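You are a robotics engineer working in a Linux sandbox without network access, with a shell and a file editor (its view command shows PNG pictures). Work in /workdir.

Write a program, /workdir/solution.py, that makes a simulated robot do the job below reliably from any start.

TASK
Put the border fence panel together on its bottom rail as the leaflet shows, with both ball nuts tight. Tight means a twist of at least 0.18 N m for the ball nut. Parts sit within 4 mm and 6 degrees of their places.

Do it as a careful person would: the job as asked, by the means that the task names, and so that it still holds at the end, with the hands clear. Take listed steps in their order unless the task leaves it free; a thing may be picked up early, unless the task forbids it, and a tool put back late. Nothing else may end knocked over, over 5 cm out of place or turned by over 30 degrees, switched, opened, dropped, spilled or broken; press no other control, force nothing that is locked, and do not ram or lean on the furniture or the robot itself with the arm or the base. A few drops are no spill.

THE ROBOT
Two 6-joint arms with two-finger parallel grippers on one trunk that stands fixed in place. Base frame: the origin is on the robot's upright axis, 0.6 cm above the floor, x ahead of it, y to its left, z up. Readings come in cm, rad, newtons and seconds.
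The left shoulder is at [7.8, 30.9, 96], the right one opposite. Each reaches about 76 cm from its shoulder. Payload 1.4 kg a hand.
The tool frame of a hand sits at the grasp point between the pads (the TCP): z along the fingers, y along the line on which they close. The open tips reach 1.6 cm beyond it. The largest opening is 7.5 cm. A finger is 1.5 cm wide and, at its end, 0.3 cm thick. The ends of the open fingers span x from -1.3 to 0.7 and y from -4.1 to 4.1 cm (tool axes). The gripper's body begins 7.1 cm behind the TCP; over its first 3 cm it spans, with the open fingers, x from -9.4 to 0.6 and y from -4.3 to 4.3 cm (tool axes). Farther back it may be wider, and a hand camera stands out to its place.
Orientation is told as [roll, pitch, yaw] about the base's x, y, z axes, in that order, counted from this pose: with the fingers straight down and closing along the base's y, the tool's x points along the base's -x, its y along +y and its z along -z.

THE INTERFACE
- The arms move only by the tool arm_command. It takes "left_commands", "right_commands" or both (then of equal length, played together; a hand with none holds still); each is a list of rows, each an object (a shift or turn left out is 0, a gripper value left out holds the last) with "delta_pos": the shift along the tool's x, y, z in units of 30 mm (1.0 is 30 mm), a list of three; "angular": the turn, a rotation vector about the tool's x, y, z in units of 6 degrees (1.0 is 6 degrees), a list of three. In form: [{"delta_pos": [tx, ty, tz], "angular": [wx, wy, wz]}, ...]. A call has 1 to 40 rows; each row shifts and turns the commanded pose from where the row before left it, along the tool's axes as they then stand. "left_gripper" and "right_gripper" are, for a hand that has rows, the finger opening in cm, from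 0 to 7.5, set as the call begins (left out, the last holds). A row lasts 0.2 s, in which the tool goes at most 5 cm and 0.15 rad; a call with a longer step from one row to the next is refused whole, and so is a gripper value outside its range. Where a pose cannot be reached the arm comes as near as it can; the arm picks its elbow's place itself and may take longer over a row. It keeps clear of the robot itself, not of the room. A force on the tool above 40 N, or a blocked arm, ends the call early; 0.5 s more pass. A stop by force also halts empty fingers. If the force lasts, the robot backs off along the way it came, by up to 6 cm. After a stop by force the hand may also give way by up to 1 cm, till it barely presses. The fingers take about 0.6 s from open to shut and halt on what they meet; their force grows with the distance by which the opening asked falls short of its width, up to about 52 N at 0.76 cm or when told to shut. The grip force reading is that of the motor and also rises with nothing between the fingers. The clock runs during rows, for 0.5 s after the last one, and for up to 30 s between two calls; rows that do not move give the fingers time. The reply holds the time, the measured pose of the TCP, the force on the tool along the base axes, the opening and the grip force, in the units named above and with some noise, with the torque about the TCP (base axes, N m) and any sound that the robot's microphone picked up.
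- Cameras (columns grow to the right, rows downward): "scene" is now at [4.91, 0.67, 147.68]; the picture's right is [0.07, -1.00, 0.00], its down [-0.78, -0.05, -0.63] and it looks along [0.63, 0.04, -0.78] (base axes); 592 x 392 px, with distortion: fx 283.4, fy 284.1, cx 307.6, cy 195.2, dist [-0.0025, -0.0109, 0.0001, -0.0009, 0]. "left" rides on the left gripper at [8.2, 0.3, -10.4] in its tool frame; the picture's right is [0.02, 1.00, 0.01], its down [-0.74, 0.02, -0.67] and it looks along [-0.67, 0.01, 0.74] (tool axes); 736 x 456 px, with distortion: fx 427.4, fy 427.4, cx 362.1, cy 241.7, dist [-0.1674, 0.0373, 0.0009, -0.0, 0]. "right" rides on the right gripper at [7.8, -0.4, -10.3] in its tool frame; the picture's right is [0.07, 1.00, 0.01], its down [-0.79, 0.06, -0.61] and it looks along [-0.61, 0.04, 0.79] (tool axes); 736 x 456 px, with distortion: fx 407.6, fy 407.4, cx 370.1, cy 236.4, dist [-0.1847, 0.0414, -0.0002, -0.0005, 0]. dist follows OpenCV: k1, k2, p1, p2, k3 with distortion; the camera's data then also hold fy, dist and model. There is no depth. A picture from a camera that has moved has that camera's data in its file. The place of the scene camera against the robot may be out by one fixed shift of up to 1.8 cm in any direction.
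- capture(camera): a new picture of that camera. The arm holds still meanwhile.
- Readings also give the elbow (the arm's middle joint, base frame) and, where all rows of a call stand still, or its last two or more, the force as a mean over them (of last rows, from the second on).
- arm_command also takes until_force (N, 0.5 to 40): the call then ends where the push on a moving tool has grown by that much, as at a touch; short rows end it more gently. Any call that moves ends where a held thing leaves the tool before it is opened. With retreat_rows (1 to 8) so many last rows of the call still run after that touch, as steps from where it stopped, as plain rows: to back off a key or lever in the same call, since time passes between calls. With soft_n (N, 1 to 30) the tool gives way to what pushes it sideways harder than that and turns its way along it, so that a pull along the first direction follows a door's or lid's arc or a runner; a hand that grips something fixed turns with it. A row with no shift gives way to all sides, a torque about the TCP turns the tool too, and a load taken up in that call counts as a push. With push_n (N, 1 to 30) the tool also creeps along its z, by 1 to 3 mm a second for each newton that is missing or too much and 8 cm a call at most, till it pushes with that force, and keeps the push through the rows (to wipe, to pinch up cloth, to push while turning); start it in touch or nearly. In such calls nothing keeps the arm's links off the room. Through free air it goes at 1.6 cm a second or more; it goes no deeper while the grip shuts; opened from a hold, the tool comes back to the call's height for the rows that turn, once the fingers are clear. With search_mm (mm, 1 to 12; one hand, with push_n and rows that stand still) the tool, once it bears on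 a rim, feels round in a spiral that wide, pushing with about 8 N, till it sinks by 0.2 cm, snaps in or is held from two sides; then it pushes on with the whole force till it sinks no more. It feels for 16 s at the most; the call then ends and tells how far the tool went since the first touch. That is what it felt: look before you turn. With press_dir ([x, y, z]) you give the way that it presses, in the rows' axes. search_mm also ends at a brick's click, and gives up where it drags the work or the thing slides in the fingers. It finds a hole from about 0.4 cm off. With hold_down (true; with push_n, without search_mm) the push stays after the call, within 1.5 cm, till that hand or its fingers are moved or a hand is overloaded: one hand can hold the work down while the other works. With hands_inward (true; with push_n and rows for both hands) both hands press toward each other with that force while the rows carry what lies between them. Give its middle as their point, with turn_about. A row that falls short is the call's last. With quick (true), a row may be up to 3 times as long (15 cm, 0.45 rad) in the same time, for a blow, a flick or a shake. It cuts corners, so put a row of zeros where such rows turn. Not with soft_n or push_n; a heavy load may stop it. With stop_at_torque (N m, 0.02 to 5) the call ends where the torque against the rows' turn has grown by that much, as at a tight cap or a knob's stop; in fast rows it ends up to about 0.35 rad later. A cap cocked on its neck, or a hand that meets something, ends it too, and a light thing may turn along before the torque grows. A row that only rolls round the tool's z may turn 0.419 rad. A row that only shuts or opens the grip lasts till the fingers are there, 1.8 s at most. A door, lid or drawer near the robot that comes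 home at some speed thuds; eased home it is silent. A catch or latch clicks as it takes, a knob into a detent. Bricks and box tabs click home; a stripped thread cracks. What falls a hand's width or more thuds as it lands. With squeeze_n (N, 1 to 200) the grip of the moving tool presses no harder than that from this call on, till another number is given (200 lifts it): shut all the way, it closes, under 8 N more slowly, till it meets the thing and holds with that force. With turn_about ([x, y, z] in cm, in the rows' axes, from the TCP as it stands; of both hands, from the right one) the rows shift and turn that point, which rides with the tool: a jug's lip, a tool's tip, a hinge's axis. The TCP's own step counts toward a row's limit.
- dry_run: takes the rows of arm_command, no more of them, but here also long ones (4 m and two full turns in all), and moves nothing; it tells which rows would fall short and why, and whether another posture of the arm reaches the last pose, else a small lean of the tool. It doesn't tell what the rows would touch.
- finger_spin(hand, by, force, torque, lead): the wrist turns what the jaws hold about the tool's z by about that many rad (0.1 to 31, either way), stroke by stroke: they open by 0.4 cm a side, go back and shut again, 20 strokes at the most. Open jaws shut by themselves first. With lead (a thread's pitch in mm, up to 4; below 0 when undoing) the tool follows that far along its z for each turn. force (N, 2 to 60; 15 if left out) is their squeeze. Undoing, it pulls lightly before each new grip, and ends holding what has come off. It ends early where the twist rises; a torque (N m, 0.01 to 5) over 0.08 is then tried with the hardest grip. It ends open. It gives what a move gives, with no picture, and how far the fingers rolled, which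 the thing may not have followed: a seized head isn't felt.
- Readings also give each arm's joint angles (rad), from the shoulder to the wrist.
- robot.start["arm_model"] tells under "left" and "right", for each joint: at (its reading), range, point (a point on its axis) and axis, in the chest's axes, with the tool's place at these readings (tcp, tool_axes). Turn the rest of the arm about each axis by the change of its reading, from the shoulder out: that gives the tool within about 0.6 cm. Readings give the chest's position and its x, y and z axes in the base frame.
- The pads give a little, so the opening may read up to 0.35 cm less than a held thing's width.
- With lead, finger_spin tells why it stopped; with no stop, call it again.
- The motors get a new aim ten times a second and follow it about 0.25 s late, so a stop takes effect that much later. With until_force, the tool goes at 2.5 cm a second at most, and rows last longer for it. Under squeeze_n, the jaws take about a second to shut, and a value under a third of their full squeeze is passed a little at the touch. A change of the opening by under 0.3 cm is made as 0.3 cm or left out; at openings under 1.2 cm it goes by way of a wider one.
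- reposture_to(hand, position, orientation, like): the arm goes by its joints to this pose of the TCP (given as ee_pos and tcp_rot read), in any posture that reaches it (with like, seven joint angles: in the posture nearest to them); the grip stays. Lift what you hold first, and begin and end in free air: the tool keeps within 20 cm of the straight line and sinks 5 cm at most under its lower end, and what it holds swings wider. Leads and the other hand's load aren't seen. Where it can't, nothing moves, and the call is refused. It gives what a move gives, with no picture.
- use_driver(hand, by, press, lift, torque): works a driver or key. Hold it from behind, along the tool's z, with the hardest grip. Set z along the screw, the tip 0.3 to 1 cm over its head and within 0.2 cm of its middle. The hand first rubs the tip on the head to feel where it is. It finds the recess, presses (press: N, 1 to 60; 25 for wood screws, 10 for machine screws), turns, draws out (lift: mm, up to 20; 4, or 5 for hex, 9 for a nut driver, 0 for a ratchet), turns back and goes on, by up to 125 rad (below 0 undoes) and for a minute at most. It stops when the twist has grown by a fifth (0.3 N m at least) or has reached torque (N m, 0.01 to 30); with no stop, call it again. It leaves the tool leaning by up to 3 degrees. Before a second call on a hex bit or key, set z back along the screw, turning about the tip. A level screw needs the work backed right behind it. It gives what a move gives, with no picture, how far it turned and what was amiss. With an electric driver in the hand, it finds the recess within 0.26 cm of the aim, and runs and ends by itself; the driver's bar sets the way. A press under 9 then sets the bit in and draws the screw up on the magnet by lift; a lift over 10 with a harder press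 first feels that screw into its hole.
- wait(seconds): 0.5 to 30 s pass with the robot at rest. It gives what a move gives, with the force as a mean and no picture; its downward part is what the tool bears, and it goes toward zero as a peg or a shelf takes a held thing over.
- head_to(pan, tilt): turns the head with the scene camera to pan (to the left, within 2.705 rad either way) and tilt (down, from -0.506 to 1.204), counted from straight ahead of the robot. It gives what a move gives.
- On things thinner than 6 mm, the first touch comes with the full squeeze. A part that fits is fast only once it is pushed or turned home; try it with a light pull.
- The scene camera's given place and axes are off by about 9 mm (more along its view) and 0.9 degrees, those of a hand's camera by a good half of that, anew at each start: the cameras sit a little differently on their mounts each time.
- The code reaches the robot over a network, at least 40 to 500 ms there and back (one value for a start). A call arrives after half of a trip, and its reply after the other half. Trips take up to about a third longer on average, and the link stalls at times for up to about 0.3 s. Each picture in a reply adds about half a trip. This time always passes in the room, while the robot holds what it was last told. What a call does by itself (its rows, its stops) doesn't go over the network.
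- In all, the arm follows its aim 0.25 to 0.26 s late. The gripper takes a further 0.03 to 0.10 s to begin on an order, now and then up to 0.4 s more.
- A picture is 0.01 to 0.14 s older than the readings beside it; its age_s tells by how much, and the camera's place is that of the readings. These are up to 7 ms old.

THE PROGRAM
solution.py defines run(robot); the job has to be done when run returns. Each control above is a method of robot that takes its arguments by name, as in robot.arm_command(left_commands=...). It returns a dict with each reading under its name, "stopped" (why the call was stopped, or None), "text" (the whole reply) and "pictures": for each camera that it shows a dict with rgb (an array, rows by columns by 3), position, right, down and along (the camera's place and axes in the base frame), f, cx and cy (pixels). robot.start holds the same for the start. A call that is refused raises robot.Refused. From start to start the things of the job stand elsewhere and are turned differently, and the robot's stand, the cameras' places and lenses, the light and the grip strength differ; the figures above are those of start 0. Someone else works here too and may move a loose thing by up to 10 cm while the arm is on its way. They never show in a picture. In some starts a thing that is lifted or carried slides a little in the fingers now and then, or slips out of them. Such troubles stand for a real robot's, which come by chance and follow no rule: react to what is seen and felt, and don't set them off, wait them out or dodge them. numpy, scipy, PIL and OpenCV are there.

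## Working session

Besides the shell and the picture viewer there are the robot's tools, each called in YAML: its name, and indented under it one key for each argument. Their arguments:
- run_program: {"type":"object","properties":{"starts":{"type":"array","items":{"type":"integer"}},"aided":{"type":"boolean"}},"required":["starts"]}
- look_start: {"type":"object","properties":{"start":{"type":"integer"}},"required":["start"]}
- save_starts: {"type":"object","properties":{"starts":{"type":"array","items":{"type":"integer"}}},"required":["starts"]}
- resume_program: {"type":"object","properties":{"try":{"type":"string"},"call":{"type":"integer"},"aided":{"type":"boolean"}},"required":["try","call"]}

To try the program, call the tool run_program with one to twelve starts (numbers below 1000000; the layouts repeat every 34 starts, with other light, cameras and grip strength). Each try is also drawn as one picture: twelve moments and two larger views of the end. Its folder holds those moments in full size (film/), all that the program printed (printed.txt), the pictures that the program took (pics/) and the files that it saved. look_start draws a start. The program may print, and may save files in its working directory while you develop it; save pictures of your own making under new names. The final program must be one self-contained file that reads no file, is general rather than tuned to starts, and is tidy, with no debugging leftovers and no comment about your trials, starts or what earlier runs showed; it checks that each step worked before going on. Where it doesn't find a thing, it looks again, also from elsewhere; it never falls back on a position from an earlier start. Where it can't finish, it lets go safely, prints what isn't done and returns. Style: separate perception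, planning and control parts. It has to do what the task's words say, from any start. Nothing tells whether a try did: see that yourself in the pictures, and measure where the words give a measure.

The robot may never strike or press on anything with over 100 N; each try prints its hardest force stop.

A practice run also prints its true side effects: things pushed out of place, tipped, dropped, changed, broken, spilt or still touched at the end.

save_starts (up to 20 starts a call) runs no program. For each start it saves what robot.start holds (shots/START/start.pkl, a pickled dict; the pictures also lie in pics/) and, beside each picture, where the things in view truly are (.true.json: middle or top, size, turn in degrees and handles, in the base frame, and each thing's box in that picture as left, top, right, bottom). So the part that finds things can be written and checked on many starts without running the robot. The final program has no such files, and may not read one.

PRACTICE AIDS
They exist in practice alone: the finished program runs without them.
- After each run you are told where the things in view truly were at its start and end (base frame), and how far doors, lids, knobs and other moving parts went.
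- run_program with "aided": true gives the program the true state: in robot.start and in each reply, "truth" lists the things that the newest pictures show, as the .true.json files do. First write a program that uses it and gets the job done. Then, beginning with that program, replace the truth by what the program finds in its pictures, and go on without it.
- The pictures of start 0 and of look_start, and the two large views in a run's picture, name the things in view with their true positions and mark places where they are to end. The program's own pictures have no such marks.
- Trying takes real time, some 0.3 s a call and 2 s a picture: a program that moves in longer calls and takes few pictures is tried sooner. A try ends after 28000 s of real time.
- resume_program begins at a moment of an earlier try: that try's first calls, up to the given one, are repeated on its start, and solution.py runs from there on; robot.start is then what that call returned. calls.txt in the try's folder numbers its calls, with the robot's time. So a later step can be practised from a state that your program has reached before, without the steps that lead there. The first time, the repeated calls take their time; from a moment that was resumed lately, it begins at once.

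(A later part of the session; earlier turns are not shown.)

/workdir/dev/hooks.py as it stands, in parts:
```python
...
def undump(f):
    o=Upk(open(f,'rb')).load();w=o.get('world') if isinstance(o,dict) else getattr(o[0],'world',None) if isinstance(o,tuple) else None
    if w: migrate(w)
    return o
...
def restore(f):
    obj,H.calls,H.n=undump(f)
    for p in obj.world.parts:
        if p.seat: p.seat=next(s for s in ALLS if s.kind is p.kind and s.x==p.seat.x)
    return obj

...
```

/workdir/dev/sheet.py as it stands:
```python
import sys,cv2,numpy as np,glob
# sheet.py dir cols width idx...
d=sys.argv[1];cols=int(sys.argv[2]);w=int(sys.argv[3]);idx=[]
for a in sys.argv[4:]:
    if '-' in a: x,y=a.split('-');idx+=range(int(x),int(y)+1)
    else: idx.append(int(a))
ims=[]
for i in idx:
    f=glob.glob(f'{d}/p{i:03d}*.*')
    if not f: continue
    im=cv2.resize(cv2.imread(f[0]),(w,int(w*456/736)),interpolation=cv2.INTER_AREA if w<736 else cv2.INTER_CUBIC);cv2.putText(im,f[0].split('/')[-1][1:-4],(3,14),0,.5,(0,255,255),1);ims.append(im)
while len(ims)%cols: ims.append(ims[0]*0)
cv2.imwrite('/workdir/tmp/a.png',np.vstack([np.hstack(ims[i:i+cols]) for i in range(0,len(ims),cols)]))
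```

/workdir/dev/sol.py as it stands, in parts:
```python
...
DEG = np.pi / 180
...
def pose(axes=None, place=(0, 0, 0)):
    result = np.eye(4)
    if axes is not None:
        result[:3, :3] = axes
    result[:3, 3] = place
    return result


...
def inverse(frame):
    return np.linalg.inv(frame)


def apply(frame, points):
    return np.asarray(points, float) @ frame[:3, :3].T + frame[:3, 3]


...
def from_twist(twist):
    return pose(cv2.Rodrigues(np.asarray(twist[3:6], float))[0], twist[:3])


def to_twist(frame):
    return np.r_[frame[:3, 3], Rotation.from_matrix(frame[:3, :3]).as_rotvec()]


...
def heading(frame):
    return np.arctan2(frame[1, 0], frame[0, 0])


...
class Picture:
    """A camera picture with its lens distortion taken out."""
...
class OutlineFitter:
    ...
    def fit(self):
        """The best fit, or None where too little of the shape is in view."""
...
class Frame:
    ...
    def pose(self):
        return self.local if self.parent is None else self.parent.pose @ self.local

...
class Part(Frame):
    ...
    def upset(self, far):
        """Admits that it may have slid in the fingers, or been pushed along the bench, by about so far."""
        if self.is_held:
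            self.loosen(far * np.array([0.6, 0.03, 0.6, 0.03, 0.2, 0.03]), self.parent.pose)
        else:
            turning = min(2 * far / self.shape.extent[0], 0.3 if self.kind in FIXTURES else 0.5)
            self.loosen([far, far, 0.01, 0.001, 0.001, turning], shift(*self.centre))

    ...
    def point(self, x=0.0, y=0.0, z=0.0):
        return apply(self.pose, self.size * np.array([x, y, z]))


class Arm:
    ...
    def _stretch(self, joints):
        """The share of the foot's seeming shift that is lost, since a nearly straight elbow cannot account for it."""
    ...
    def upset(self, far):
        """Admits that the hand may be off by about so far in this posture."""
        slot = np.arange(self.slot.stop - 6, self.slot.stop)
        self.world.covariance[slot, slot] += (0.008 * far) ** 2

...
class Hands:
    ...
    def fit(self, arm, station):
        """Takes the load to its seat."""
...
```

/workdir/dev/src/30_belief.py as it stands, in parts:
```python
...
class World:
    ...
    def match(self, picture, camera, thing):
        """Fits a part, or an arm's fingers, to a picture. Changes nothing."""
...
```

run_program:
  starts: [0,2,8,10,13,16]
  aided: true

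```text
start 0: the program ran to its end; ended at 891 s after 540 calls; force stops 0; side effects: none; picture: runs/036_start0/film.png
truly, at the start (base frame, cm): bottom rail middle [50.9, -12.8, 75.2], turned -84.0 degrees; picket shoe middle [30.6, 14.3, 74.2], turned 107.0 degrees; plain picket middle [50.2, 31.3, 83.9], turned 109.0 degrees; bud finial middle [70.7, -47.1, 77.2], turned 152.0 degrees; picket shoe middle [34.0, 2.3, 74.2], turned 1.0 degrees; twisted picket middle [54.0, 27.0, 84.9], turned 108.0 degrees; bud finial middle [45.7, -62.2, 76.4], turned -165.0 degrees; picket shoe middle [37.2, -5.4, 74.2], turned 144.0 degrees; twisted picket middle [55.7, 21.5, 84.9], turned -78.0 degrees; bud finial middle [57.5, -42.0, 77.2], turned -157.0 degrees; picket shoe middle [46.5, 30.4, 75.1], turned -1.0 degrees; plain picket middle [57.5, 16.1, 83.9], turned 107.0 degrees; bud finial middle [40.1, -19.7, 76.4], turned 176.0 degrees; end post middle [44.7, 25.1, 83.2], turned -161.0 degrees; end post middle [47.1, 17.6, 83.2], turned -72.0 degrees; punched top rail middle [59.0, -36.2, 75.5], turned -143.0 degrees
truly, at the end (base frame, cm): bottom rail middle [50.9, -12.8, 75.2], turned -84.0 degrees; picket shoe middle [51.2, -15.6, 77.8], turned 6.0 degrees; plain picket middle [50.0, -4.6, 84.2], turned 96.0 degrees; bud finial middle [38.4, 14.1, 77.2], turned -136.0 degrees; picket shoe middle [50.6, -10.1, 77.8], turned 6.0 degrees; twisted picket middle [50.6, -10.1, 85.2], turned 96.0 degrees; bud finial middle [45.7, -62.2, 76.4], turned -165.0 degrees; picket shoe middle [50.0, -4.6, 77.8], turned 96.0 degrees; twisted picket middle [51.2, -15.6, 85.2], turned -84.0 degrees; bud finial middle [44.0, -51.1, 76.4], turned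 151.0 degrees; picket shoe middle [51.8, -21.1, 77.8], turned 96.0 degrees; plain picket middle [51.8, -21.1, 84.2], turned 96.0 degrees; bud finial middle [40.1, -19.7, 76.4], turned 176.0 degrees; end post middle [49.4, 0.9, 83.5], turned -174.0 degrees; end post middle [52.4, -26.6, 83.5], turned -84.0 degrees; punched top rail middle [59.0, -36.2, 75.5], turned -143.0 degrees
Setback: the fingers do not get round the twisted picket.
Setback: the right arm cannot reach that far.
Setback: the fingers do not get round the ball nut.
Setback: the fingers do not get round the ball nut.
Not done: the punched top rail at +0 cm is not in place; the ball nut at -14 cm is not in place; the ball nut at +14 cm is not in place; the bud finial at -8 cm is not in place; the bud finial at +8 cm is not in place; the bud finial at -3 cm is not in place; the bud finial at +3 cm is not in place.

start 2: the program ran to its end; ended at 1712 s after 980 calls; force stops 0; side effects: none; picture: runs/036_start2/film.png
truly, at the start (base frame, cm): bottom rail middle [48.8, -15.4, 75.7], turned -120.0 degrees; picket shoe middle [59.1, 28.2, 75.6], turned -39.0 degrees; plain picket middle [78.9, 14.8, 84.7], turned 61.0 degrees; bud finial middle [47.3, -37.9, 77.7], turned 44.0 degrees; picket shoe middle [51.9, 21.2, 74.7], turned 94.0 degrees; twisted picket middle [76.0, 9.6, 85.7], turned 147.0 degrees; bud finial middle [39.2, -57.0, 77.7], turned 110.0 degrees; picket shoe middle [72.0, -11.7, 74.7], turned 138.0 degrees; twisted picket middle [73.2, 4.4, 85.7], turned 156.0 degrees; bud finial middle [33.3, -42.5, 77.7], turned -128.0 degrees; picket shoe middle [71.9, 23.3, 75.6], turned 146.0 degrees; plain picket middle [70.3, -0.8, 84.7], turned -33.0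 degrees; bud finial middle [38.9, -2.2, 76.9], turned -110.0 degrees; end post middle [68.1, 15.3, 83.9], turned -121.0 degrees; end post middle [64.1, 8.1, 83.9], turned 61.0 degrees; punched top rail middle [37.1, -35.3, 76.2], turned -33.0 degrees
truly, at the end (base frame, cm): bottom rail middle [48.8, -15.4, 75.7], turned -120.0 degrees; picket shoe middle [50.2, -12.9, 78.4], turned -30.0 degrees; plain picket middle [44.5, -22.8, 85.0], turned 60.0 degrees; bud finial middle [47.4, -17.9, 98.4], turned 60.0 degrees; picket shoe middle [53.1, -8.0, 78.4], turned 60.0 degrees; twisted picket middle [47.4, -17.8, 86.0], turned 149.0 degrees; bud finial middle [50.3, -12.9, 98.4], turned -121.0 degrees; picket shoe middle [44.5, -22.7, 78.4], turned 150.0 degrees; twisted picket middle [50.3, -12.9, 86.0], turned 149.0 degrees; bud finial middle [44.5, -22.8, 96.4], turned -120.0 degrees; picket shoe middle [47.3, -17.8, 78.4], turned 150.0 degrees; plain picket middle [53.1, -8.0, 85.0], turned -31.0 degrees; bud finial middle [53.1, -8.0, 96.4], turned -121.0 degrees; end post middle [41.6, -27.7, 84.2], turned 148.0 degrees; end post middle [56.0, -3.1, 84.2], turned 58.0 degrees; punched top rail middle [48.8, -15.3, 91.8], turned 59.0 degrees
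Setback: the plain picket is not to be seen where it was.
Setback: the plain picket does not come up.
The panel is together and both ball nuts are tight.

start 8: the program ran to its end; ended at 1280 s after 645 calls; force stops 0; side effects: none; picture: runs/036_start8/film.png
truly, at the start (base frame, cm): bottom rail middle [46.4, 10.3, 76.4], turned -80.0 degrees; picket shoe middle [24.8, 42.3, 76.4], turned 7.0 degrees; plain picket middle [44.7, 52.4, 85.6], turned 100.0 degrees; bud finial middle [42.5, -29.5, 78.6], turned 57.0 degrees; picket shoe middle [62.2, 50.0, 75.4], turned -27.0 degrees; twisted picket middle [45.1, 46.4, 86.7], turned -81.0 degrees; bud finial middle [33.8, -24.7, 78.6], turned -82.0 degrees; picket shoe middle [28.0, 13.4, 75.4], turned 62.0 degrees; twisted picket middle [45.6, 40.4, 86.7], turned 95.0 degrees; bud finial middle [43.3, -20.9, 78.6], turned 123.0 degrees; picket shoe middle [28.5, 22.2, 75.4], turned 160.0 degrees; plain picket middle [46.1, 34.4, 85.6], turned 8.0 degrees; bud finial middle [52.6, -16.1, 78.6], turned 167.0 degrees; end post middle [35.2, 46.7, 84.8], turned 95.0 degrees; end post middle [35.9, 38.4, 84.8], turned -87.0 degrees; punched top rail middle [44.1, -13.1, 77.2], turned -169.0 degrees
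truly, at the end (base frame, cm): bottom rail middle [46.4, 10.3, 76.4], turned -80.0 degrees; picket shoe middle [46.9, 7.5, 79.2], turned -170.0 degrees; plain picket middle [47.9, 1.7, 85.9], turned 100.0 degrees; bud finial middle [42.5, -29.6, 78.6], turned 57.0 degrees; picket shoe middle [47.9, 1.8, 79.2], turned -80.0 degrees; twisted picket middle [46.9, 7.5, 87.0], turned -80.0 degrees; bud finial middle [33.8, -24.8, 78.6], turned -83.0 degrees; picket shoe middle [44.9, 18.9, 79.2], turned -80.0 degrees; twisted picket middle [45.8, 13.2, 87.0], turned 100.0 degrees; bud finial middle [43.3, -21.0, 78.6], turned 123.0 degrees; picket shoe middle [45.9, 13.2, 79.2], turned 100.0 degrees; plain picket middle [44.8, 18.9, 85.9], turned 10.0 degrees; bud finial middle [52.6, -16.2, 78.6], turned 167.0 degrees; end post middle [49.0, -4.0, 85.2], turned 100.0 degrees; end post middle [43.8, 24.7, 85.2], turned -82.0 degrees; punched top rail middle [46.4, 10.3, 92.9], turned 100.0 degrees
Setback: the ball nut is not where it was put.
Not done: the ball nut at +14 cm is not in place; the bud finial at -8 cm is not in place; the bud finial at +8 cm is not in place; the bud finial at -3 cm is not in place; the bud finial at +3 cm is not in place.

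start 10: the program ran to its end; ended at 1631 s after 983 calls; force stops 0; side effects: none; picture: runs/036_start10/film.png
truly, at the start (base frame, cm): bottom rail middle [47.9, 2.4, 76.2], turned -89.0 degrees; picket shoe middle [37.4, 56.6, 75.3], turned 130.0 degrees; plain picket middle [47.4, 45.6, 85.2], turned 100.0 degrees; bud finial middle [38.1, -7.0, 77.4], turned 83.0 degrees; picket shoe middle [46.5, 22.3, 75.9], turned 93.0 degrees; twisted picket middle [48.4, 39.8, 86.2], turned 100.0 degrees; bud finial middle [69.6, -30.1, 77.4], turned -10.0 degrees; picket shoe middle [62.9, 27.6, 75.3], turned -65.0 degrees; twisted picket middle [49.4, 34.0, 86.2], turned 9.0 degrees; bud finial middle [45.5, -29.7, 78.3], turned -56.0 degrees; picket shoe middle [27.4, 9.9, 75.3], turned -82.0 degrees; plain picket middle [50.5, 28.2, 85.2], turned -164.0 degrees; bud finial middle [59.6, -40.3, 78.3], turned 110.0 degrees; end post middle [38.7, 39.2, 84.4], turned 100.0 degrees; end post middle [40.1, 31.2, 84.4], turned 100.0 degrees; punched top rail middle [47.4, -21.0, 76.5], turned 19.0 degrees
truly, at the end (base frame, cm): bottom rail middle [47.9, 2.4, 76.2], turned -89.0 degrees; picket shoe middle [47.8, 10.9, 78.9], turned 91.0 degrees; plain picket middle [48.0, -6.2, 85.5], turned 91.0 degrees; bud finial middle [47.7, 10.8, 96.8], turned 91.0 degrees; picket shoe middle [48.0, -6.2, 78.9], turned 1.0 degrees; twisted picket middle [47.8, 5.2, 86.5], turned 91.0 degrees; bud finial middle [47.9, -0.5, 98.9], turned 0.0 degrees; picket shoe middle [47.9, -0.5, 78.9], turned -89.0 degrees; twisted picket middle [47.9, -0.5, 86.5], turned 1.0 degrees; bud finial middle [47.9, 5.2, 98.9], turned -92.0 degrees; picket shoe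 middle [47.8, 5.2, 78.9], turned 1.0 degrees; plain picket middle [47.7, 10.9, 85.5], turned -179.0 degrees; bud finial middle [48.0, -6.1, 96.8], turned 91.0 degrees; end post middle [47.6, 16.6, 84.7], turned 90.0 degrees; end post middle [48.1, -11.9, 84.7], turned 90.0 degrees; punched top rail middle [47.8, 2.4, 92.3], turned 91.0 degrees
Setback: the picket shoe is not to be seen where it was.
Setback: the picket shoe does not sit right.
Setback: the right arm cannot reach that far.
The panel is together and both ball nuts are tight.

start 13: the program ran to its end; ended at 998 s after 364 calls; force stops 0; side effects: none; picture: runs/036_start13/film.png
truly, at the start (base frame, cm): bottom rail middle [39.5, -2.0, 75.5], turned -86.0 degrees; picket shoe middle [27.3, 22.5, 75.5], turned 35.0 degrees; plain picket middle [48.3, 42.9, 84.8], turned 7.0 degrees; bud finial middle [25.8, -36.6, 77.6], turned 119.0 degrees; picket shoe middle [46.9, 20.1, 75.5], turned 177.0 degrees; twisted picket middle [48.5, 36.8, 85.9], turned 177.0 degrees; bud finial middle [29.6, -16.5, 76.8], turned -19.0 degrees; picket shoe middle [21.6, 38.6, 74.5], turned 128.0 degrees; twisted picket middle [48.7, 30.7, 85.9], turned -173.0 degrees; bud finial middle [38.8, -34.5, 77.6], turned -23.0 degrees; picket shoe middle [22.9, 47.8, 75.0], turned 146.0 degrees; plain picket middle [48.9, 24.6, 84.8], turned 92.0 degrees; bud finial middle [44.8, -40.6, 77.6], turned 54.0 degrees; end post middle [38.4, 37.6, 84.0], turned 94.0 degrees; end post middle [38.7, 29.2, 84.0], turned 92.0 degrees; punched top rail middle [41.1, -26.0, 76.1], turned -177.0 degrees
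truly, at the end (base frame, cm): bottom rail middle [39.5, -2.0, 75.5], turned -86.0 degrees; picket shoe middle [38.9, 6.9, 78.3], turned 94.0 degrees; plain picket middle [48.3, 42.9, 84.8], turned 7.0 degrees; bud finial middle [25.8, -36.6, 77.6], turned 119.0 degrees; picket shoe middle [40.1, 1.1, 78.3], turned 96.0 degrees; twisted picket middle [48.5, 36.8, 85.9], turned 177.0 degrees; bud finial middle [29.6, -16.5, 76.8], turned -19.0 degrees; picket shoe middle [21.6, 38.6, 74.5], turned 128.0 degrees; twisted picket middle [48.7, 30.7, 85.9], turned -173.0 degrees; bud finial middle [38.8, -34.5, 77.6], turned -23.0 degrees; picket shoe middle [40.3, 0.6, 80.1], turned 6.0 degrees; plain picket middle [48.9, 24.6, 84.8], turned 92.0 degrees; bud finial middle [44.8, -40.6, 77.6], turned 54.0 degrees; end post middle [38.4, 37.6, 84.0], turned 94.0 degrees; end post middle [38.7, 29.2, 84.0], turned 92.0 degrees; punched top rail middle [41.1, -26.0, 76.1], turned -177.0 degrees
Setback: the picket shoe does not sit right.
Setback: the picket shoe is not in the fingers.
Setback: the picket shoe does not sit right.
Setback: the picket shoe does not sit right.
Setback: the picket shoe does not sit right.
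Setback: the picket shoe does not sit right.
Not done: the picket shoe at -3 cm is not in place; the picket shoe at +3 cm is not in place; the picket shoe at +8 cm is not in place; the plain picket at -8 cm is not in place; the plain picket at +8 cm is not in place; the twisted picket at -3 cm is not in place; the twisted picket at +3 cm is not in place; the end post at -14 cm is not in place; the end post at +14 cm is not in place; the punched top rail at +0 cm is not in place; the ball nut at -14 cm is not in place; the ball nut at +14 cm is not in place; the bud finial at -8 cm is not in place; the bud finial at +8 cm is not in place; the bud finial at -3 cm is not in place; the bud finial at +3 cm is not in place.

start 16: the program ran to its end; ended at 1254 s after 582 calls; force stops 0; side effects: fence ball1 is still touched; picture: runs/036_start16/film.png
truly, at the start (base frame, cm): bottom rail middle [37.7, -2.8, 76.2], turned -90.0 degrees; picket shoe middle [36.9, 49.5, 75.3], turned -152.0 degrees; plain picket middle [46.5, 36.9, 84.9], turned 92.0 degrees; bud finial middle [37.7, -49.3, 78.3], turned -138.0 degrees; picket shoe middle [25.1, 34.3, 76.1], turned -12.0 degrees; twisted picket middle [46.7, 31.2, 85.9], turned 4.0 degrees; bud finial middle [24.3, -54.6, 77.4], turned 127.0 degrees; picket shoe middle [22.6, 49.2, 75.3], turned 160.0 degrees; twisted picket middle [46.9, 25.5, 85.9], turned 92.0 degrees; bud finial middle [41.6, -35.2, 78.3], turned -121.0 degrees; picket shoe middle [64.6, 30.8, 75.3], turned 61.0 degrees; plain picket middle [47.1, 19.8, 84.9], turned 92.0 degrees; bud finial middle [44.3, -48.2, 78.3], turned 167.0 degrees; end post middle [37.3, 31.9, 84.2], turned 92.0 degrees; end post middle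 [37.6, 24.1, 84.2], turned -88.0 degrees; punched top rail middle [39.8, -28.2, 76.9], turned 9.0 degrees
truly, at the end (base frame, cm): bottom rail middle [28.3, -3.0, 76.2], turned -92.0 degrees; picket shoe middle [28.6, 5.2, 78.8], turned 89.0 degrees; plain picket middle [28.6, 5.2, 85.2], turned -2.0 degrees; bud finial middle [37.7, -49.3, 78.3], turned -138.0 degrees; picket shoe middle [28.2, -5.8, 78.8], turned 179.0 degrees; twisted picket middle [28.4, -0.3, 86.2], turned -91.0 degrees; picket shoe middle [28.4, -0.3, 78.8], turned 88.0 degrees; twisted picket middle [28.2, -5.8, 86.2], turned -1.0 degrees; bud finial middle [41.6, -35.2, 78.3], turned -121.0 degrees; picket shoe middle [28.1, -11.3, 78.8], turned -2.0 degrees; plain picket middle [28.1, -11.3, 85.2], turned -2.0 degrees; bud finial middle [44.3, -48.2, 78.3], turned 167.0 degrees; end post middle [28.7, 10.8, 84.5], turned -3.0 degrees; end post middle [27.9, -16.8, 84.5], turned -92.0 degrees; punched top rail middle [28.3, -3.0, 91.7], turned 88.0 degrees; ball nut middle [28.7, 10.8, 94.2], turned -160.0 degrees
Not done: the ball nut at +14 cm is not in place; the bud finial at -8 cm is not in place; the bud finial at +8 cm is not in place; the bud finial at -3 cm is not in place; the bud finial at +3 cm is not in place.
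```

```bash
cd /workdir/dev; ./S 036
```

```text
036_start0 [65] k 0.986/0.988 worst 0.3; +nut[ 67. -21.] 79; +nut[ 36. -32.] 78
  sh sh sh sh_ sh pl3 pl3 tw3 <309 fingers do not get round twisted picket> <322 right arm cannot reach that far> tw3! po po fi_ fi_ fi_ <479 fingers do not get round ball nut> <488 fingers do not get round ball nut> nu_!! t=888 1147s
036_start10 [58] k 1.014/1.016 worst 0.4; +nut[ 39. -31.] 79; +nut[ 34. -37.] 80
  <62 picket shoe is not to be seen where it was> sh sh sh sh <170 picket shoe does not sit right> sh pl3 pl tw tw3 po po to <470 right arm cannot reach that far> nu5 nu fi2!! fi! fi7!!! fi! t=1624 2473s
036_start13 [103] k 1.054/1.050 worst 0.8; picket shoe? lean 10/24 dyaw -0; +nut[ 20. -27.] 79; +nut[ 38. -45.] 79
  sh sh! <168 picket shoe does not sit right> <179 !!stopped in row 5 (left hand): the held thing left the tool> <179 picket shoe is not in fingers> sh! <254 picket shoe does not sit right> sh! <288 picket shoe does not sit right> sh! <324 picket shoe does not sit right> sh! <362 picket shoe does not sit right> t=973 1435s
036_start16 [67] k 0.986/0.984 worst 1.9; MISS picket shoe [37. 50.]; MISS plain picket [46. 37.]; MISS bud finial [ 38. -49.]; MISS picket shoe [25. 34.]; MISS twisted picket [47. 31.]; MISS bud finial [ 24. -55.]; M
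  sh sh sh sh pl pl5 tw tw po po to nu_ nu t=1253 1699s
036_start2 [73] k 1.023/1.019 worst 0.5; +nut[ 41. -45.] 79; +nut[ 21. -57.] 80
  sh sh sh sh <190 plain picket is not to be seen where it was> <211 plain picket does not come up> pl4!! tw4 tw4 pl3 po po_ po to5 nu nu_ nu fi fi fi fi t=1708 2465s
036_start8 [58] k 1.038/1.041 worst 0.3; +nut[ 65. -23.] 79; +nut[ 32. -35.] 7
  sh sh sh sh pl pl4 tw tw po po to <427 !!None heard: thud> <436 ball nut is not where it was put> nu_! nu t=1274 1827s
```

```bash
cd /workdir/dev; grep -v CHECK ../runs/036_start13/log.txt | head -62 | cut -c1-170
```

```text
[4 12] pic 0 scene  bo:0.92/13 !le:0.95/4 ba:0.74/4 !bo:0.74/8 !po:0.89/2 !po:0.79/0 !tw:0.94/3 !tw:0.92/2 !pl:0.90/1 !pl:0.86/1 pu:0.92/15 !fi:0.90/7 !fi:0.86/2 !fi:0.86
[6 22] pic 1 left d0.00/2.67 hand:0.77/6
[9 29] pic 2 left d1.36/2.09 bo:0.89/5 hand:0.84/3
[12 34] pic 3 left d0.36/0.54 bo:0.95/2 hand:0.89/1
[15 39] pic 4 left d0.10/0.32 bo:0.93/8 hand:0.86/1
[18 48] pic 5 right d0.00/2.05 hand:0.86/13
[21 55] pic 6 right d0.68/1.04 bo:0.92/2 hand:0.95/9
[24 60] pic 7 right d0.11/0.40 bo:0.88/6 hand:0.91/2
[27 64] pic 8 right d0.11/0.21 bo:0.90/2 hand:0.96/3
[30 71] pic 9 left d0.63/0.53 bo:0.97/9 !ba:0.59/4
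[31 71] pic 10 scene  !bo:0.91/10 !ba:0.63/2 !bo:0.89/2 po:0.90/9 po:0.88/10 pl:0.95/2 pl:0.86/1 sh:0.84/7
[34 82] pic 11 left d0.20/0.22 bo:0.98/5 ba:0.83/8 po:0.88/2 po:0.83/2 pl:1.00/1 pl:0.92/2 sh:0.93/11 tw:0.83/3 tw:0.84/6
[37 89] pic 12 right d0.20/0.35 bo:0.97/2 pu:0.93/24 fi:0.92/1 fi:0.90/7 fi:0.84/1 fi:0.80/9 nu:0.84/1
[40 101] pic 13 left d0.02/0.17 bo:0.84/3 ba:0.81/8 po:0.85/1 pl:0.98/1 tw:0.93/8 sh:0.93/10
[43 110] pic 14 right d0.10/0.22 bo:0.95/1 pu:0.92/1 fi:0.92/3 fi:0.72/4 fi:0.98/5 nu:0.88/2 nu:0.92/0
[46 124] pic 15 left d0.11/0.20 bo:0.94/3 ba:0.93/5 sh:0.87/9 sh:0.85/10 sh:0.76/5
[49 136] pic 16 right d0.21/0.24 fi:0.95/7 nu:0.99/3 fi:0.75/4
[52 146] pic 17 left d0.06/0.15 ba:0.78/3 po:0.90/7 po:0.89/1 pl:0.95/2 pl:0.96/2 tw:0.89/2 tw:0.84/2 sh:0.98/2
[55 153] pic 18 left d0.13/0.15 bo:0.75/3 ba:0.85/6 po:0.88/5 pl:0.95/0 pl:0.94/0 tw:0.93/2 tw:0.83/1 sh:0.86/8 sh:0.86/17 !sh:0.42/8
[58 163] pic 19 left d0.03/0.14 ba:0.88/16 po:0.96/4 sh:0.96/11
[61 172] pic 20 right d0.07/0.16 bo:0.91/6 !pu:0.70/8 fi:0.92/2 nu:0.93/1 fi:0.96/16
[64 183] pic 21 left d0.07/0.18 bo:0.99/2 ba:0.92/9 po:0.87/3 po:0.98/1 tw:0.82/2 tw:0.91/1 sh:0.72/5
[67 190] pic 22 right d0.13/0.18 pu:0.95/25
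[70 200] pic 23 right d0.09/0.22 fi:0.85/3 fi:0.90/4 nu:0.99/1 fi:0.84/1
[73 209] pic 24 left d0.50/0.75 ba:0.88/2 pl:0.93/11 pl:0.99/0 tw:0.99/19 tw:0.77/20
[76 218] pic 25 left d0.12/0.18 bo:0.98/3 ba:0.82/12 po:0.92/2 pl:0.98/2 tw:0.82/1 !sh:0.64/8
[79 227] pic 26 right d0.08/0.21 pu:0.99/2
[82 235] pic 27 right d0.04/0.16 bo:0.87/9 fi:0.93/2
[85 243] pic 28 left d0.03/0.12 bo:0.95/2 ba:0.92/2 po:0.89/2 sh:0.90/8 sh:0.86/9 sh:0.84/11
[88 250] pic 29 left d0.04/0.13 bo:0.96/1 ba:0.96/1 sh:0.79/5 sh:0.79/8 sh:0.65/4
[91 258] pic 30 left d0.12/0.14 ba:0.93/8 po:0.73/10 !sh:0.65/1 sh:0.70/10
[94 265] pic 31 left d0.13/0.15 ba:1.00/7 !sh:0.66/10
[97 273] pic 32 left d0.02/0.13 ba:0.95/3 sh:0.77/2
[100 280] pic 33 left d0.04/0.15 bo:0.85/0 ba:0.95/6 sh:0.90/5 !sh:0.67/18
[103 288] pic 34 left d0.06/0.14 bo:0.85/1 sh:0.90/8 sh:0.75/2
[103 288] AUDIT k 1.054/1.050 worst 0.8; picket shoe? lean 10/24 dyaw -0; +nut[ 20. -27.] 79; +nut[ 38. -45.] 79
[104 288] MOVE picket shoe left [27.22 22.1  75.44] cost 0.0 hold [ 0.   -0.46  1.87] tilt 22 open 4.5 -8.4
[104 288] pic 35 scene  !bo:0.89/10 !ba:0.64/1 !bo:0.92/1 !pu:0.91/14 !po:0.86/2 !po:0.89/1 !pl:0.87/3 !pl:0.93/1 !sh:0.85/1 !tw:0.91/3 !tw:0.96/4 !fi:0.85/0 !fi:0.89/1 !
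[107 300]    settle 0 0.92 [-0.11 -0.17  0.11] -> [-0.11 -0.17  0.11] F [0.16 0.89 2.11]
[107 300] pic 36 left d0.12/0.14 bo:0.98/4 sh:0.88/11 !ba:0.73/16 po:0.83/3 pl:0.74/1 sh:0.83/5
[109 308]    settle 1 0.52 [-0.1  -0.1  -0.02] -> [-0.05 -0.02 -0.02] F [-0.5  1.1  1.6]
[114 314] pic 37 left d0.08/0.12 bo:0.97/4 sh:0.90/5 !ba:0.71/10 po:0.94/3 pl:0.89/1 sh:0.88/3
[114 314] MOVE picket shoe left [27.33 22.24 79.03] cost 0.0 hold [-0.01 -0.33  1.87] tilt 22 open 4.0 -8.4
[119 332] pic 38 left d0.05/0.14 bo:0.90/6 sh:0.98/7 ba:0.84/5 pl:0.92/0 tw:0.98/2 sh:0.93/9
[125 345]    settle 6 1.34 [ 0.03 -0.3  -0.67] -> [-0.06 -0.04  0.07] F [-0.8  1.2  1.1]
[129 350] PUT picket shoe (-8.4, np.float64(0.4)) true [-8.5   0.02  4.48] yaw 0 tilt 0 | believed [-8.43  0.02  4.56] yaw -1.0 lean 0.1
[129 350] pic 39 left d0.05/0.26 bo:0.94/8 sh:0.89/2 ba:0.90/5 pu:1.00/4 pl:0.97/1 tw:0.94/5 sh:0.95/7
[130 350] MOVE picket shoe right [46.94 19.9  75.52] cost 0.2 hold [0.   0.98 1.55] tilt 52 open 4.6 -2.8
[130 350] pic 40 scene  !bo:0.97/7 !ba:0.74/1 !bo:0.82/3 !pu:0.91/14 !po:0.47/2 !po:0.87/2 !fi:0.83/0 !fi:0.87/1 !fi:0.88/1 !nu:0.80/1 !sh:0.83/1 !nu:0.78/0 !fi:0.86/1 !n
[134 372] pic 41 right d0.10/0.24 bo:0.97/4 sh:0.77/4 ba:0.80/9 po:0.86/2 pl:0.88/9 pl:0.90/4 !sh:0.56/3 tw:0.93/1 tw:0.74/1
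[135 387]    settle 1 0.85 [-0.23  0.07 -0.26] -> [-0.13  0.03 -0.18] F [-3.9 -3.4  1.4]
[136 389]    settle 0 0.83 [-0.05  0.08 -0.04] -> [-0.05  0.08 -0.04] F [-6.2 -6.6  1.5]
[141 395] pic 42 right d0.11/0.25 bo:0.93/3 sh:0.90/1 ba:0.79/1 po:0.94/1 pl:0.92/1 pl:1.00/0 tw:0.95/2 tw:0.89/1 sh:0.68/3
[141 395] MOVE picket shoe right [47.04 19.82 78.78] cost 0.1 hold [-0.01  0.94  1.59] tilt 51 open 4.0 -2.8
[145 414] pic 43 right d0.07/0.19 bo:0.91/6 sh:0.86/0 ba:0.86/2 po:0.94/2 pl:0.79/3 sh:0.83/7 tw:0.75/3
[148 427] pic 44 left d0.53/0.14 bo:0.97/0 sh:0.90/6 sh:0.88/3
[151 431] pic 45 left d0.16/0.22 bo:0.98/3 sh:0.90/5 sh:0.96/4
[160 445]    settle 9 10.66 [-0.34  0.13 -1.14] -> [-0.53 -0.41 -0.56] F [-1.6 -1.2  4. ]
[165 451] PUT picket shoe (-2.8, np.float64(1.66)) true [-3.22  0.42  4.48] yaw 0 tilt 0 | believed [-3.15  0.33  4.42] yaw 1.0 lean 0.4
[165 451] pic 46 right d0.21/0.27 bo:0.94/3 sh:0.72/1 ba:0.92/6 pu:0.98/1 po:0.95/2 pl:0.79/3 sh:0.85/4 tw:0.93/5
[168 460] SETBACK the picket shoe does not sit right
[168 460] pic 47 left d0.49/0.30 !bo:0.80/32 sh:0.90/27 sh:0.88/17
```

```bash
cd /workdir/dev; cat > J <<'E'
#!/usr/bin/env python3
import sys,glob,numpy as np
np.set_printoptions(precision=3,suppress=True,linewidth=200)
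for l in open(glob.glob('/workdir/runs/'+sys.argv[1])[0]+'/joints.txt'):
    l=l.split()
    if int(sys.argv[2])<=int(l[0])<=int(sys.argv[3]): v=np.array(l[5:],float);print(l[0],l[2][0],l[4],' '.join('%.3f'%x for x in v[:6]),'|',' '.join('%d'%round(x*1e3) for x in v[6:12]),'| F',' '.join('%.0f'%x for x in v[18:21]))
E
chmod +x J; ./J 036_start13 142 164; grep -v "CHECK\|pic" ../runs/036_start13/log.txt | sed -n 15,45p | cut -c1-170; python3 sheet.py ../runs/036_start13 2 736 43 44 45 47
```

```text
142 r 2.83 0.952 0.493 0.537 -0.168 -0.658 0.658 | 10 13 -4 4 1 3 | F -1 -2 1
143 r 2.83 0.956 0.548 0.549 -0.229 -0.658 0.665 | 7 8 -7 -9 -13 9 | F 1 1 2
144 r 2.83 0.956 0.548 0.548 -0.232 -0.658 0.665 | 6 8 -7 -5 -13 9 | F 0 -1 1
146 l 7.49 -0.339 0.596 -0.403 1.189 -0.438 -1.778 | -5 13 -12 14 -7 -8 | F -6 1 -0
147 l 7.49 -0.339 0.598 -0.406 1.192 -0.438 -1.778 | -4 11 -10 12 -7 -9 | F -5 2 -2
149 l 7.49 -0.365 0.686 -0.452 1.107 -0.501 -1.696 | -6 6 -2 -7 -9 2 | F -7 2 -2
150 l 7.49 -0.365 0.685 -0.452 1.107 -0.501 -1.696 | -6 7 -2 -7 -9 2 | F -6 2 -2
152 r 2.83 0.939 0.574 0.480 -0.145 -0.618 0.684 | -5 18 -15 37 18 14 | F -3 -4 3
153 r 2.83 0.934 0.573 0.477 -0.143 -0.609 0.684 | -9 9 -8 32 25 15 | F -1 2 2
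154 r 2.83 0.934 0.573 0.477 -0.143 -0.609 0.684 | -4 18 -8 34 15 18 | F -0 -0 4
155 r 2.83 0.934 0.574 0.473 -0.134 -0.611 0.698 | -5 18 -4 28 20 6 | F -2 -2 2
156 r 2.83 0.934 0.576 0.468 -0.126 -0.611 0.693 | -4 20 1 26 21 -4 | F -2 -3 3
157 r 2.83 0.933 0.576 0.468 -0.126 -0.607 0.693 | -3 18 -1 37 23 -1 | F -3 -1 4
158 r 2.83 0.934 0.576 0.468 -0.126 -0.609 0.691 | -4 19 -1 40 21 0 | F -1 -2 3
159 r 2.83 0.933 0.576 0.466 -0.124 -0.608 0.691 | -3 21 0 39 20 0 | F -2 -2 1
160 r 2.83 0.933 0.576 0.466 -0.124 -0.608 0.693 | -3 22 -1 39 22 -1 | F -2 -1 4
161 r 2.83 0.936 0.574 0.466 -0.124 -0.611 0.691 | -2 0 -3 3 6 4 | F -0 -0 0
162 r 4.03 0.935 0.574 0.466 -0.124 -0.611 0.691 | -1 0 -3 3 6 4 | F 0 1 0
163 r 4.03 0.976 0.434 0.500 -0.009 -0.628 0.730 | 10 -11 -2 25 -16 12 | F 2 3 -1
164 r 4.03 0.976 0.434 0.500 -0.009 -0.628 0.730 | 10 -11 -2 25 -16 12 | F 2 2 -1
[280 758]    settle 9 14.94 [ 0.17 -0.48 -1.69] -> [-0.3   0.14 -1.7 ] F [ 0.9 -0.5 11.8]
[295 805]    settle 2 0.32 [-0.03 -0.65 -0.04] -> [-0.01  0.02  0.01] F [-4.2  5.2  0.5]
[299 811]    settle 3 1.17 [ 0.2  -0.13  0.25] -> [ 0.03  0.08 -0.12] F [ 2.4 -0.7 -0.8]
[316 845]    settle 9 14.89 [ 0.4  -0.14 -1.72] -> [ 0.22 -0.1  -1.74] F [-4.8  2.5  9.1]
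[328 873]    settle 0 0.82 [-0.02  0.13  0.18] -> [-0.02  0.13  0.18] F [ 3.24 -2.24 -0.6 ]
[330 888]    settle 1 0.74 [-0.11 -0.25 -0.09] -> [-0.   -0.06 -0.05] F [1.3 0.5 0.5]
[354 958]    settle 9 20.88 [-0.53  0.19 -1.75] -> [-0.9   0.52 -1.73] F [-1.6 -0.7 10.9]
```

View /workdir/tmp/a.png

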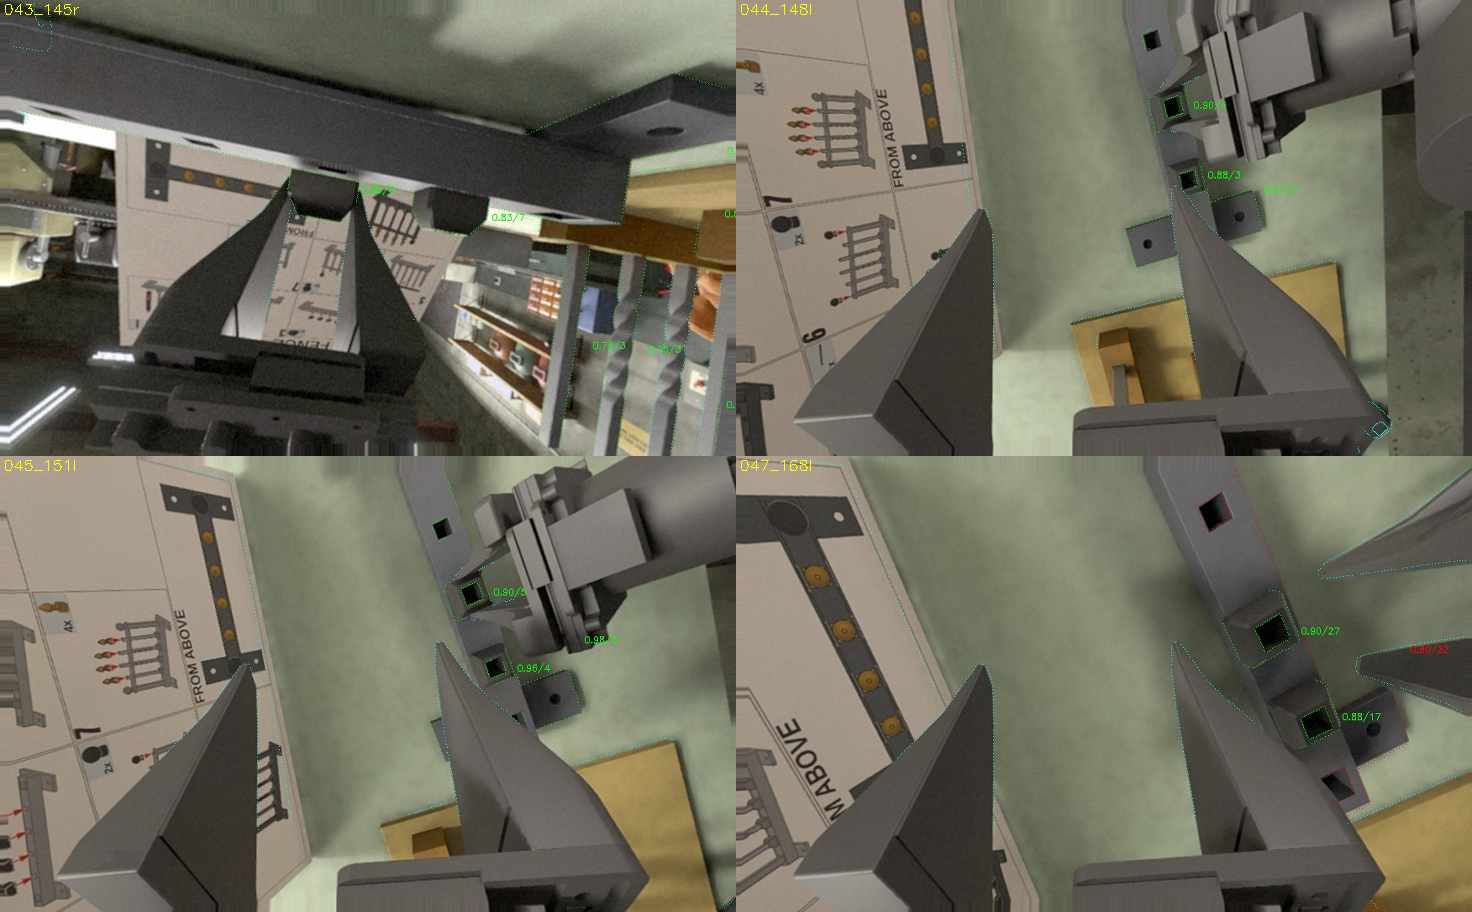

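```bash
cd /workdir/dev; cat > k1.py <<'E'
import re,glob,sys,numpy as np
for d in sorted(glob.glob('/workdir/runs/%s*'%sys.argv[1])):
    J={}
    for l in open(d+'/joints.txt'):
        l=l.split();J.setdefault(l[2],[]).append((int(l[0]),np.array(l[5:11],float)))
    D=[];big=[]
    for l in open(d+'/log.txt'):
        m=re.match(r'\[(\d+) \d+\] pic (\d+) (left|right) d(\S+)/(\S+) ?(\S*)',l)
        if m and int(m[2])>12:
            q=[q for c,q in J[m[3]] if c<=int(m[1])][-1];D.append((float(m[4]),float(m[5])))
            if D[-1][0]>.4 and D[-1][0]>2*D[-1][1]: big.append('   %s %s d%s/%s %s %s'%(m[2],m[3][0],m[4],m[5],m[6],' '.join('%.1f'%x for x in q)))
    D=np.array(D);print(d[-10:],len(D),'d pct',np.percentile(D[:,0],[50,90,97]).round(2),'sig',np.median(D[:,1]),len(big));print('\n'.join(big[:7]))
E
python3 k1.py 036
```

```text
036_start0 84 d pct [0.06 0.14 0.2 ] sig 0.195 1
   107 r d0.63/0.24 bo:0.98/11 0.3 1.3 -1.1 0.8 -0.5 0.8
36_start10 163 d pct [0.06 0.15 0.21] sig 0.14 0

36_start13 68 d pct [0.08 0.23 0.53] sig 0.15 3
   44 l d0.53/0.14 bo:0.97/0 -0.3 0.6 -0.4 1.2 -0.4 -1.8
   67 l d0.68/0.24 bo:0.90/9 -0.6 1.0 -0.7 1.3 -0.2 -0.7
   79 l d0.55/0.24 bo:0.95/3 -0.7 0.7 -0.3 1.0 0.0 -0.7
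36_start16 94 d pct [0.06 0.13 0.22] sig 0.17 0

036_start2 157 d pct [0.08 0.21 0.39] sig 0.17 1
   124 l d0.46/0.20 nu:0.92/4 -0.6 0.5 0.0 0.0 -0.0 0.0
036_start8 106 d pct [0.05 0.1  0.14] sig 0.15 0
```

```bash
cd /workdir/dev; cat > k2.py <<'E'
from sol import *
import sys,glob
d='/workdir/runs/'+sys.argv[1];name=sys.argv[2];w0=restore(d+'/ck_%s.pkl'%sys.argv[3]).world;a0=w0.arms[name]
print('foot',to_twist(inverse(a0.nominal_foot)@a0.foot.pose)*[1,1,1,1e3,1e3,1e3]);print((a0.errors*1e3).round())
for f in sorted(glob.glob(d+'/raw/*')):
    r=undump(f)
    if r['cam']!=name or not r['world'].rail: continue
    w=r['world'];a=w.arms[name];pic=Picture(dict(r['meta'],rgb=cv2.imdecode(r['png'],1)))
    a.upset(1.5);fit=w.match(pic,a.camera,w.rail)
    if not fit or fit.support<.85 or fit.shown<.35: continue
    seen=inverse(a.camera.pose)@w.rail.pose@from_twist(fit.change)
    tool=w0.rail.pose@inverse(seen)@inverse(a0.camera.local);a0.joints,a0.command=a.joints,a.command
    print(f[-7:-4],a.joints,'st %.2f'%a0._stretch(a.joints),'tcp',tool[:3,3].round(),'err',tool[:3,3]-a0.pose[:3,3],(1e3*to_twist(tool@inverse(a0.pose))[3:]).round())
E
python3 k2.py 036_start13 left 103
```

```text
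foot [  1.63  -0.34  -0.5    2.26 -19.44   0.94]
[[   3.    6.    1.   80.   17.  -44.]
 [   0.    1.   -1.    8.    6.    1.]
 [ -71. -111.  -23.   12.  -47.  -45.]
 [  -3.   -2.   -2.   -2.   -2.   -1.]
 [  18.   -9.   41.   11.  -22.    0.]
 [   2.    1.    0.   -0.    1.   -1.]]
002 [-0.62  0.44 -0.26  1.32  0.09 -0.82] st 0.00 tcp [36.  8. 96.] err [ 0.11 -0.19 -0.43] [-1. -2. -5.]
003 [-0.77  0.72 -0.35  1.16  0.06 -1.48] st 0.00 tcp [37. -2. 88.] err [ 0.01 -0.04 -0.22] [ 1. -1. -5.]
004 [-0.82  0.63 -0.07  0.64  0.   -0.27] st 0.00 tcp [38. -3. 84.] err [-0.03 -0.12 -0.07] [-4.  0. -8.]
009 [ 0.85 -0.22  0.65  1.   -0.75  1.66] st 0.00 tcp [28. 41. 94.] err [ 0.13 -0.25 -0.08] [-2.  1. -1.]
011 [ 0.11  0.07 -0.03  1.27 -0.14  0.91] st 0.00 tcp [ 37.  34. 103.] err [ 0.01 -0.04  0.04] [-1.  1. -2.]
025 [ 0.89  0.57 -0.07  1.19 -0.26  1.97] st 0.00 tcp [31. 58. 87.] err [ 0.08 -0.31 -0.01] [ 1.  3. -2.]
036 [-0.25 -0.19  1.15  0.23 -0.27  0.71] st 0.00 tcp [26. 24. 81.] err [ 0.08 -0.07 -0.12] [-5.  3. -5.]
037 [-0.28 -0.12  1.14  0.17 -0.26  0.66] st 0.00 tcp [27. 22. 80.] err [ 0.07 -0.18 -0.08] [-4.  2. -8.]
038 [-0.68  0.48  0.37  0.35  0.24 -0.69] st 0.00 tcp [39.  7. 80.] err [ 0.01 -0.13 -0.07] [-3. -1. -4.]
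039 [-0.71  0.39  0.34  0.48  0.25 -0.69] st 0.00 tcp [38.  6. 84.] err [ 0.02 -0.14 -0.02] [-6. -1. -4.]
062 [ 0.82  0.1   0.71  0.45 -0.48  1.35] st 0.00 tcp [31. 49. 84.] err [ 0.1  -0.06 -0.07] [-1.  0. -3.]
066 [-0.64  1.01 -0.57  1.15 -0.13 -0.65] st 0.08 tcp [40.  1. 81.] err [ 0.09 -0.1   0.04] [-2. -4. -4.]
067 [-0.6   0.98 -0.71  1.28 -0.17 -0.66] st 0.22 tcp [41.  0. 86.] err [ 0.26 -0.35  0.03] [ -6. -13.  -6.]
070 [-0.76  0.59 -0.05  0.78  0.18 -0.83] st 0.00 tcp [38.  1. 85.] err [-0.01 -0.1  -0.04] [-3.  0. -4.]
072 [-0.75  0.65  0.04  0.61  0.17 -0.77] st 0.00 tcp [39.  1. 81.] err [-0.05 -0.07 -0.09] [ 1.  3. -3.]
073 [-0.76  0.57 -0.02  0.73  0.18 -0.78] st 0.00 tcp [39.  1. 85.] err [-0.01 -0.13 -0.02] [-4. -1. -6.]
078 [-0.7   0.8  -0.23  0.88  0.02 -0.73] st 0.00 tcp [39.  1. 81.] err [-0.04 -0.03  0.01] [ 1.  1. -3.]
079 [-0.7   0.74 -0.31  1.01  0.02 -0.72] st 0.00 tcp [39.  1. 86.] err [-0.   -0.11 -0.04] [-5. -2. -4.]
087 [-0.98  0.39  0.42  0.21  0.64 -0.87] st 0.00 tcp [37. -0. 85.] err [ 0.04 -0.12 -0.06] [-3. -0. -3.]
```

```bash
cd /workdir/dev; cat > k3.py <<'E'
from sol import *
import sys
def load(run,n):
    r=undump('/workdir/runs/%s/raw/%03d.pkl'%(run,n));w=r['world'];return w,w.arms.get(r['cam']),Picture(dict(r['meta'],rgb=cv2.imdecode(r['png'],1))),r
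E
cat > t.py <<'E'
from k3 import *
for n in (39,41,42,43,44,45,46,47):
    w,a,pic,r=load('036_start13',n);f=w.match(pic,a.camera,w.rail)
    print(n,a.name,'rail',w.rail.pose[:3,3],'%.1f'%(heading(w.rail.pose)/DEG),'k %.3f'%w.size,'fit %.2f/%.0f shown %.2f'%(f.support,f.surprise,f.shown),f.change*[1,1,1,100,100,100,100], w.load and apply(inverse(w.rail.pose),w.load.point())/w.size)
    if n in(44,47):
        C=w.covariance.copy();a.upset(1);f=w.match(pic,a.camera,w.rail);print('   arm  %.2f/%.0f'%(f.support,f.surprise),f.change*[1,1,1,100,100,100,100]);w.covariance=C
        w.rail.upset(1);f=w.match(pic,a.camera,w.rail);print('   rail %.2f/%.0f'%(f.support,f.surprise),f.change*[1,1,1,100,100,100,100]);print(a.joints,a._stretch(a.joints))
E
python3 t.py
```

```text
39 left rail [39.66 -2.3  73.62] -85.2 k 1.054 fit 0.94/8 shown 0.47 [-0.06 -0.02 -0.04 -0.15  0.34  0.06  0.03] None
41 right rail [39.69 -2.31 73.62] -85.2 k 1.054 fit 0.97/3 shown 0.06 [ 0.06 -0.01 -0.04  0.28 -0.19 -0.02 -0.06] None
42 right rail [39.7  -2.33 73.63] -85.2 k 1.054 fit 0.92/3 shown 0.06 [ 0.08 -0.03 -0.11  0.08 -0.01 -0.1  -0.1 ] [-20.41   8.74   3.95]
43 right rail [39.69 -2.33 73.63] -85.2 k 1.053 fit 0.90/6 shown 0.33 [ 0.04 -0.05  0.1   0.2  -0.3  -0.46  0.06] [-2.56 -0.07  4.12]
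44 left rail [39.67 -2.33 73.64] -85.3 k 1.053 fit 0.97/0 shown 0.17 [-0.04 -0.    0.    0.02  0.08 -0.05  0.  ] [-2.58 -0.17  4.07]
   arm  0.97/0 [-0.04 -0.   -0.01  0.09  0.16 -0.06  0.  ]
   rail 0.96/0 [-0.04  0.    0.01  0.05  0.01 -0.05  0.01]
[-0.34  0.6  -0.41  1.19 -0.44 -1.78] 0.0
45 left rail [39.67 -2.33 73.64] -85.3 k 1.053 fit 0.97/3 shown 0.18 [-0.08  0.02 -0.13 -0.16  0.12  0.1  -0.03] [-2.74  0.24  4.61]
46 right rail [39.67 -2.32 73.64] -85.3 k 1.053 fit 0.93/3 shown 0.43 [ 0.02  0.12  0.17  0.26  0.16 -0.55  0.05] None
47 left rail [39.69 -2.31 73.65] -85.3 k 1.053 fit 0.80/32 shown 0.28 [-0.41 -0.73 -0.01 -2.26  0.38 -0.07 -0.02] None
   arm  0.80/10 [-0.4  -0.72  0.01 -2.32  0.29 -0.04 -0.04]
   rail 0.79/10 [-0.41 -0.72 -0.02 -2.04  0.35 -0.04  0.07]
[-0.47  1.12 -0.83  1.19 -0.39 -1.66] 0.46530529113000474
```

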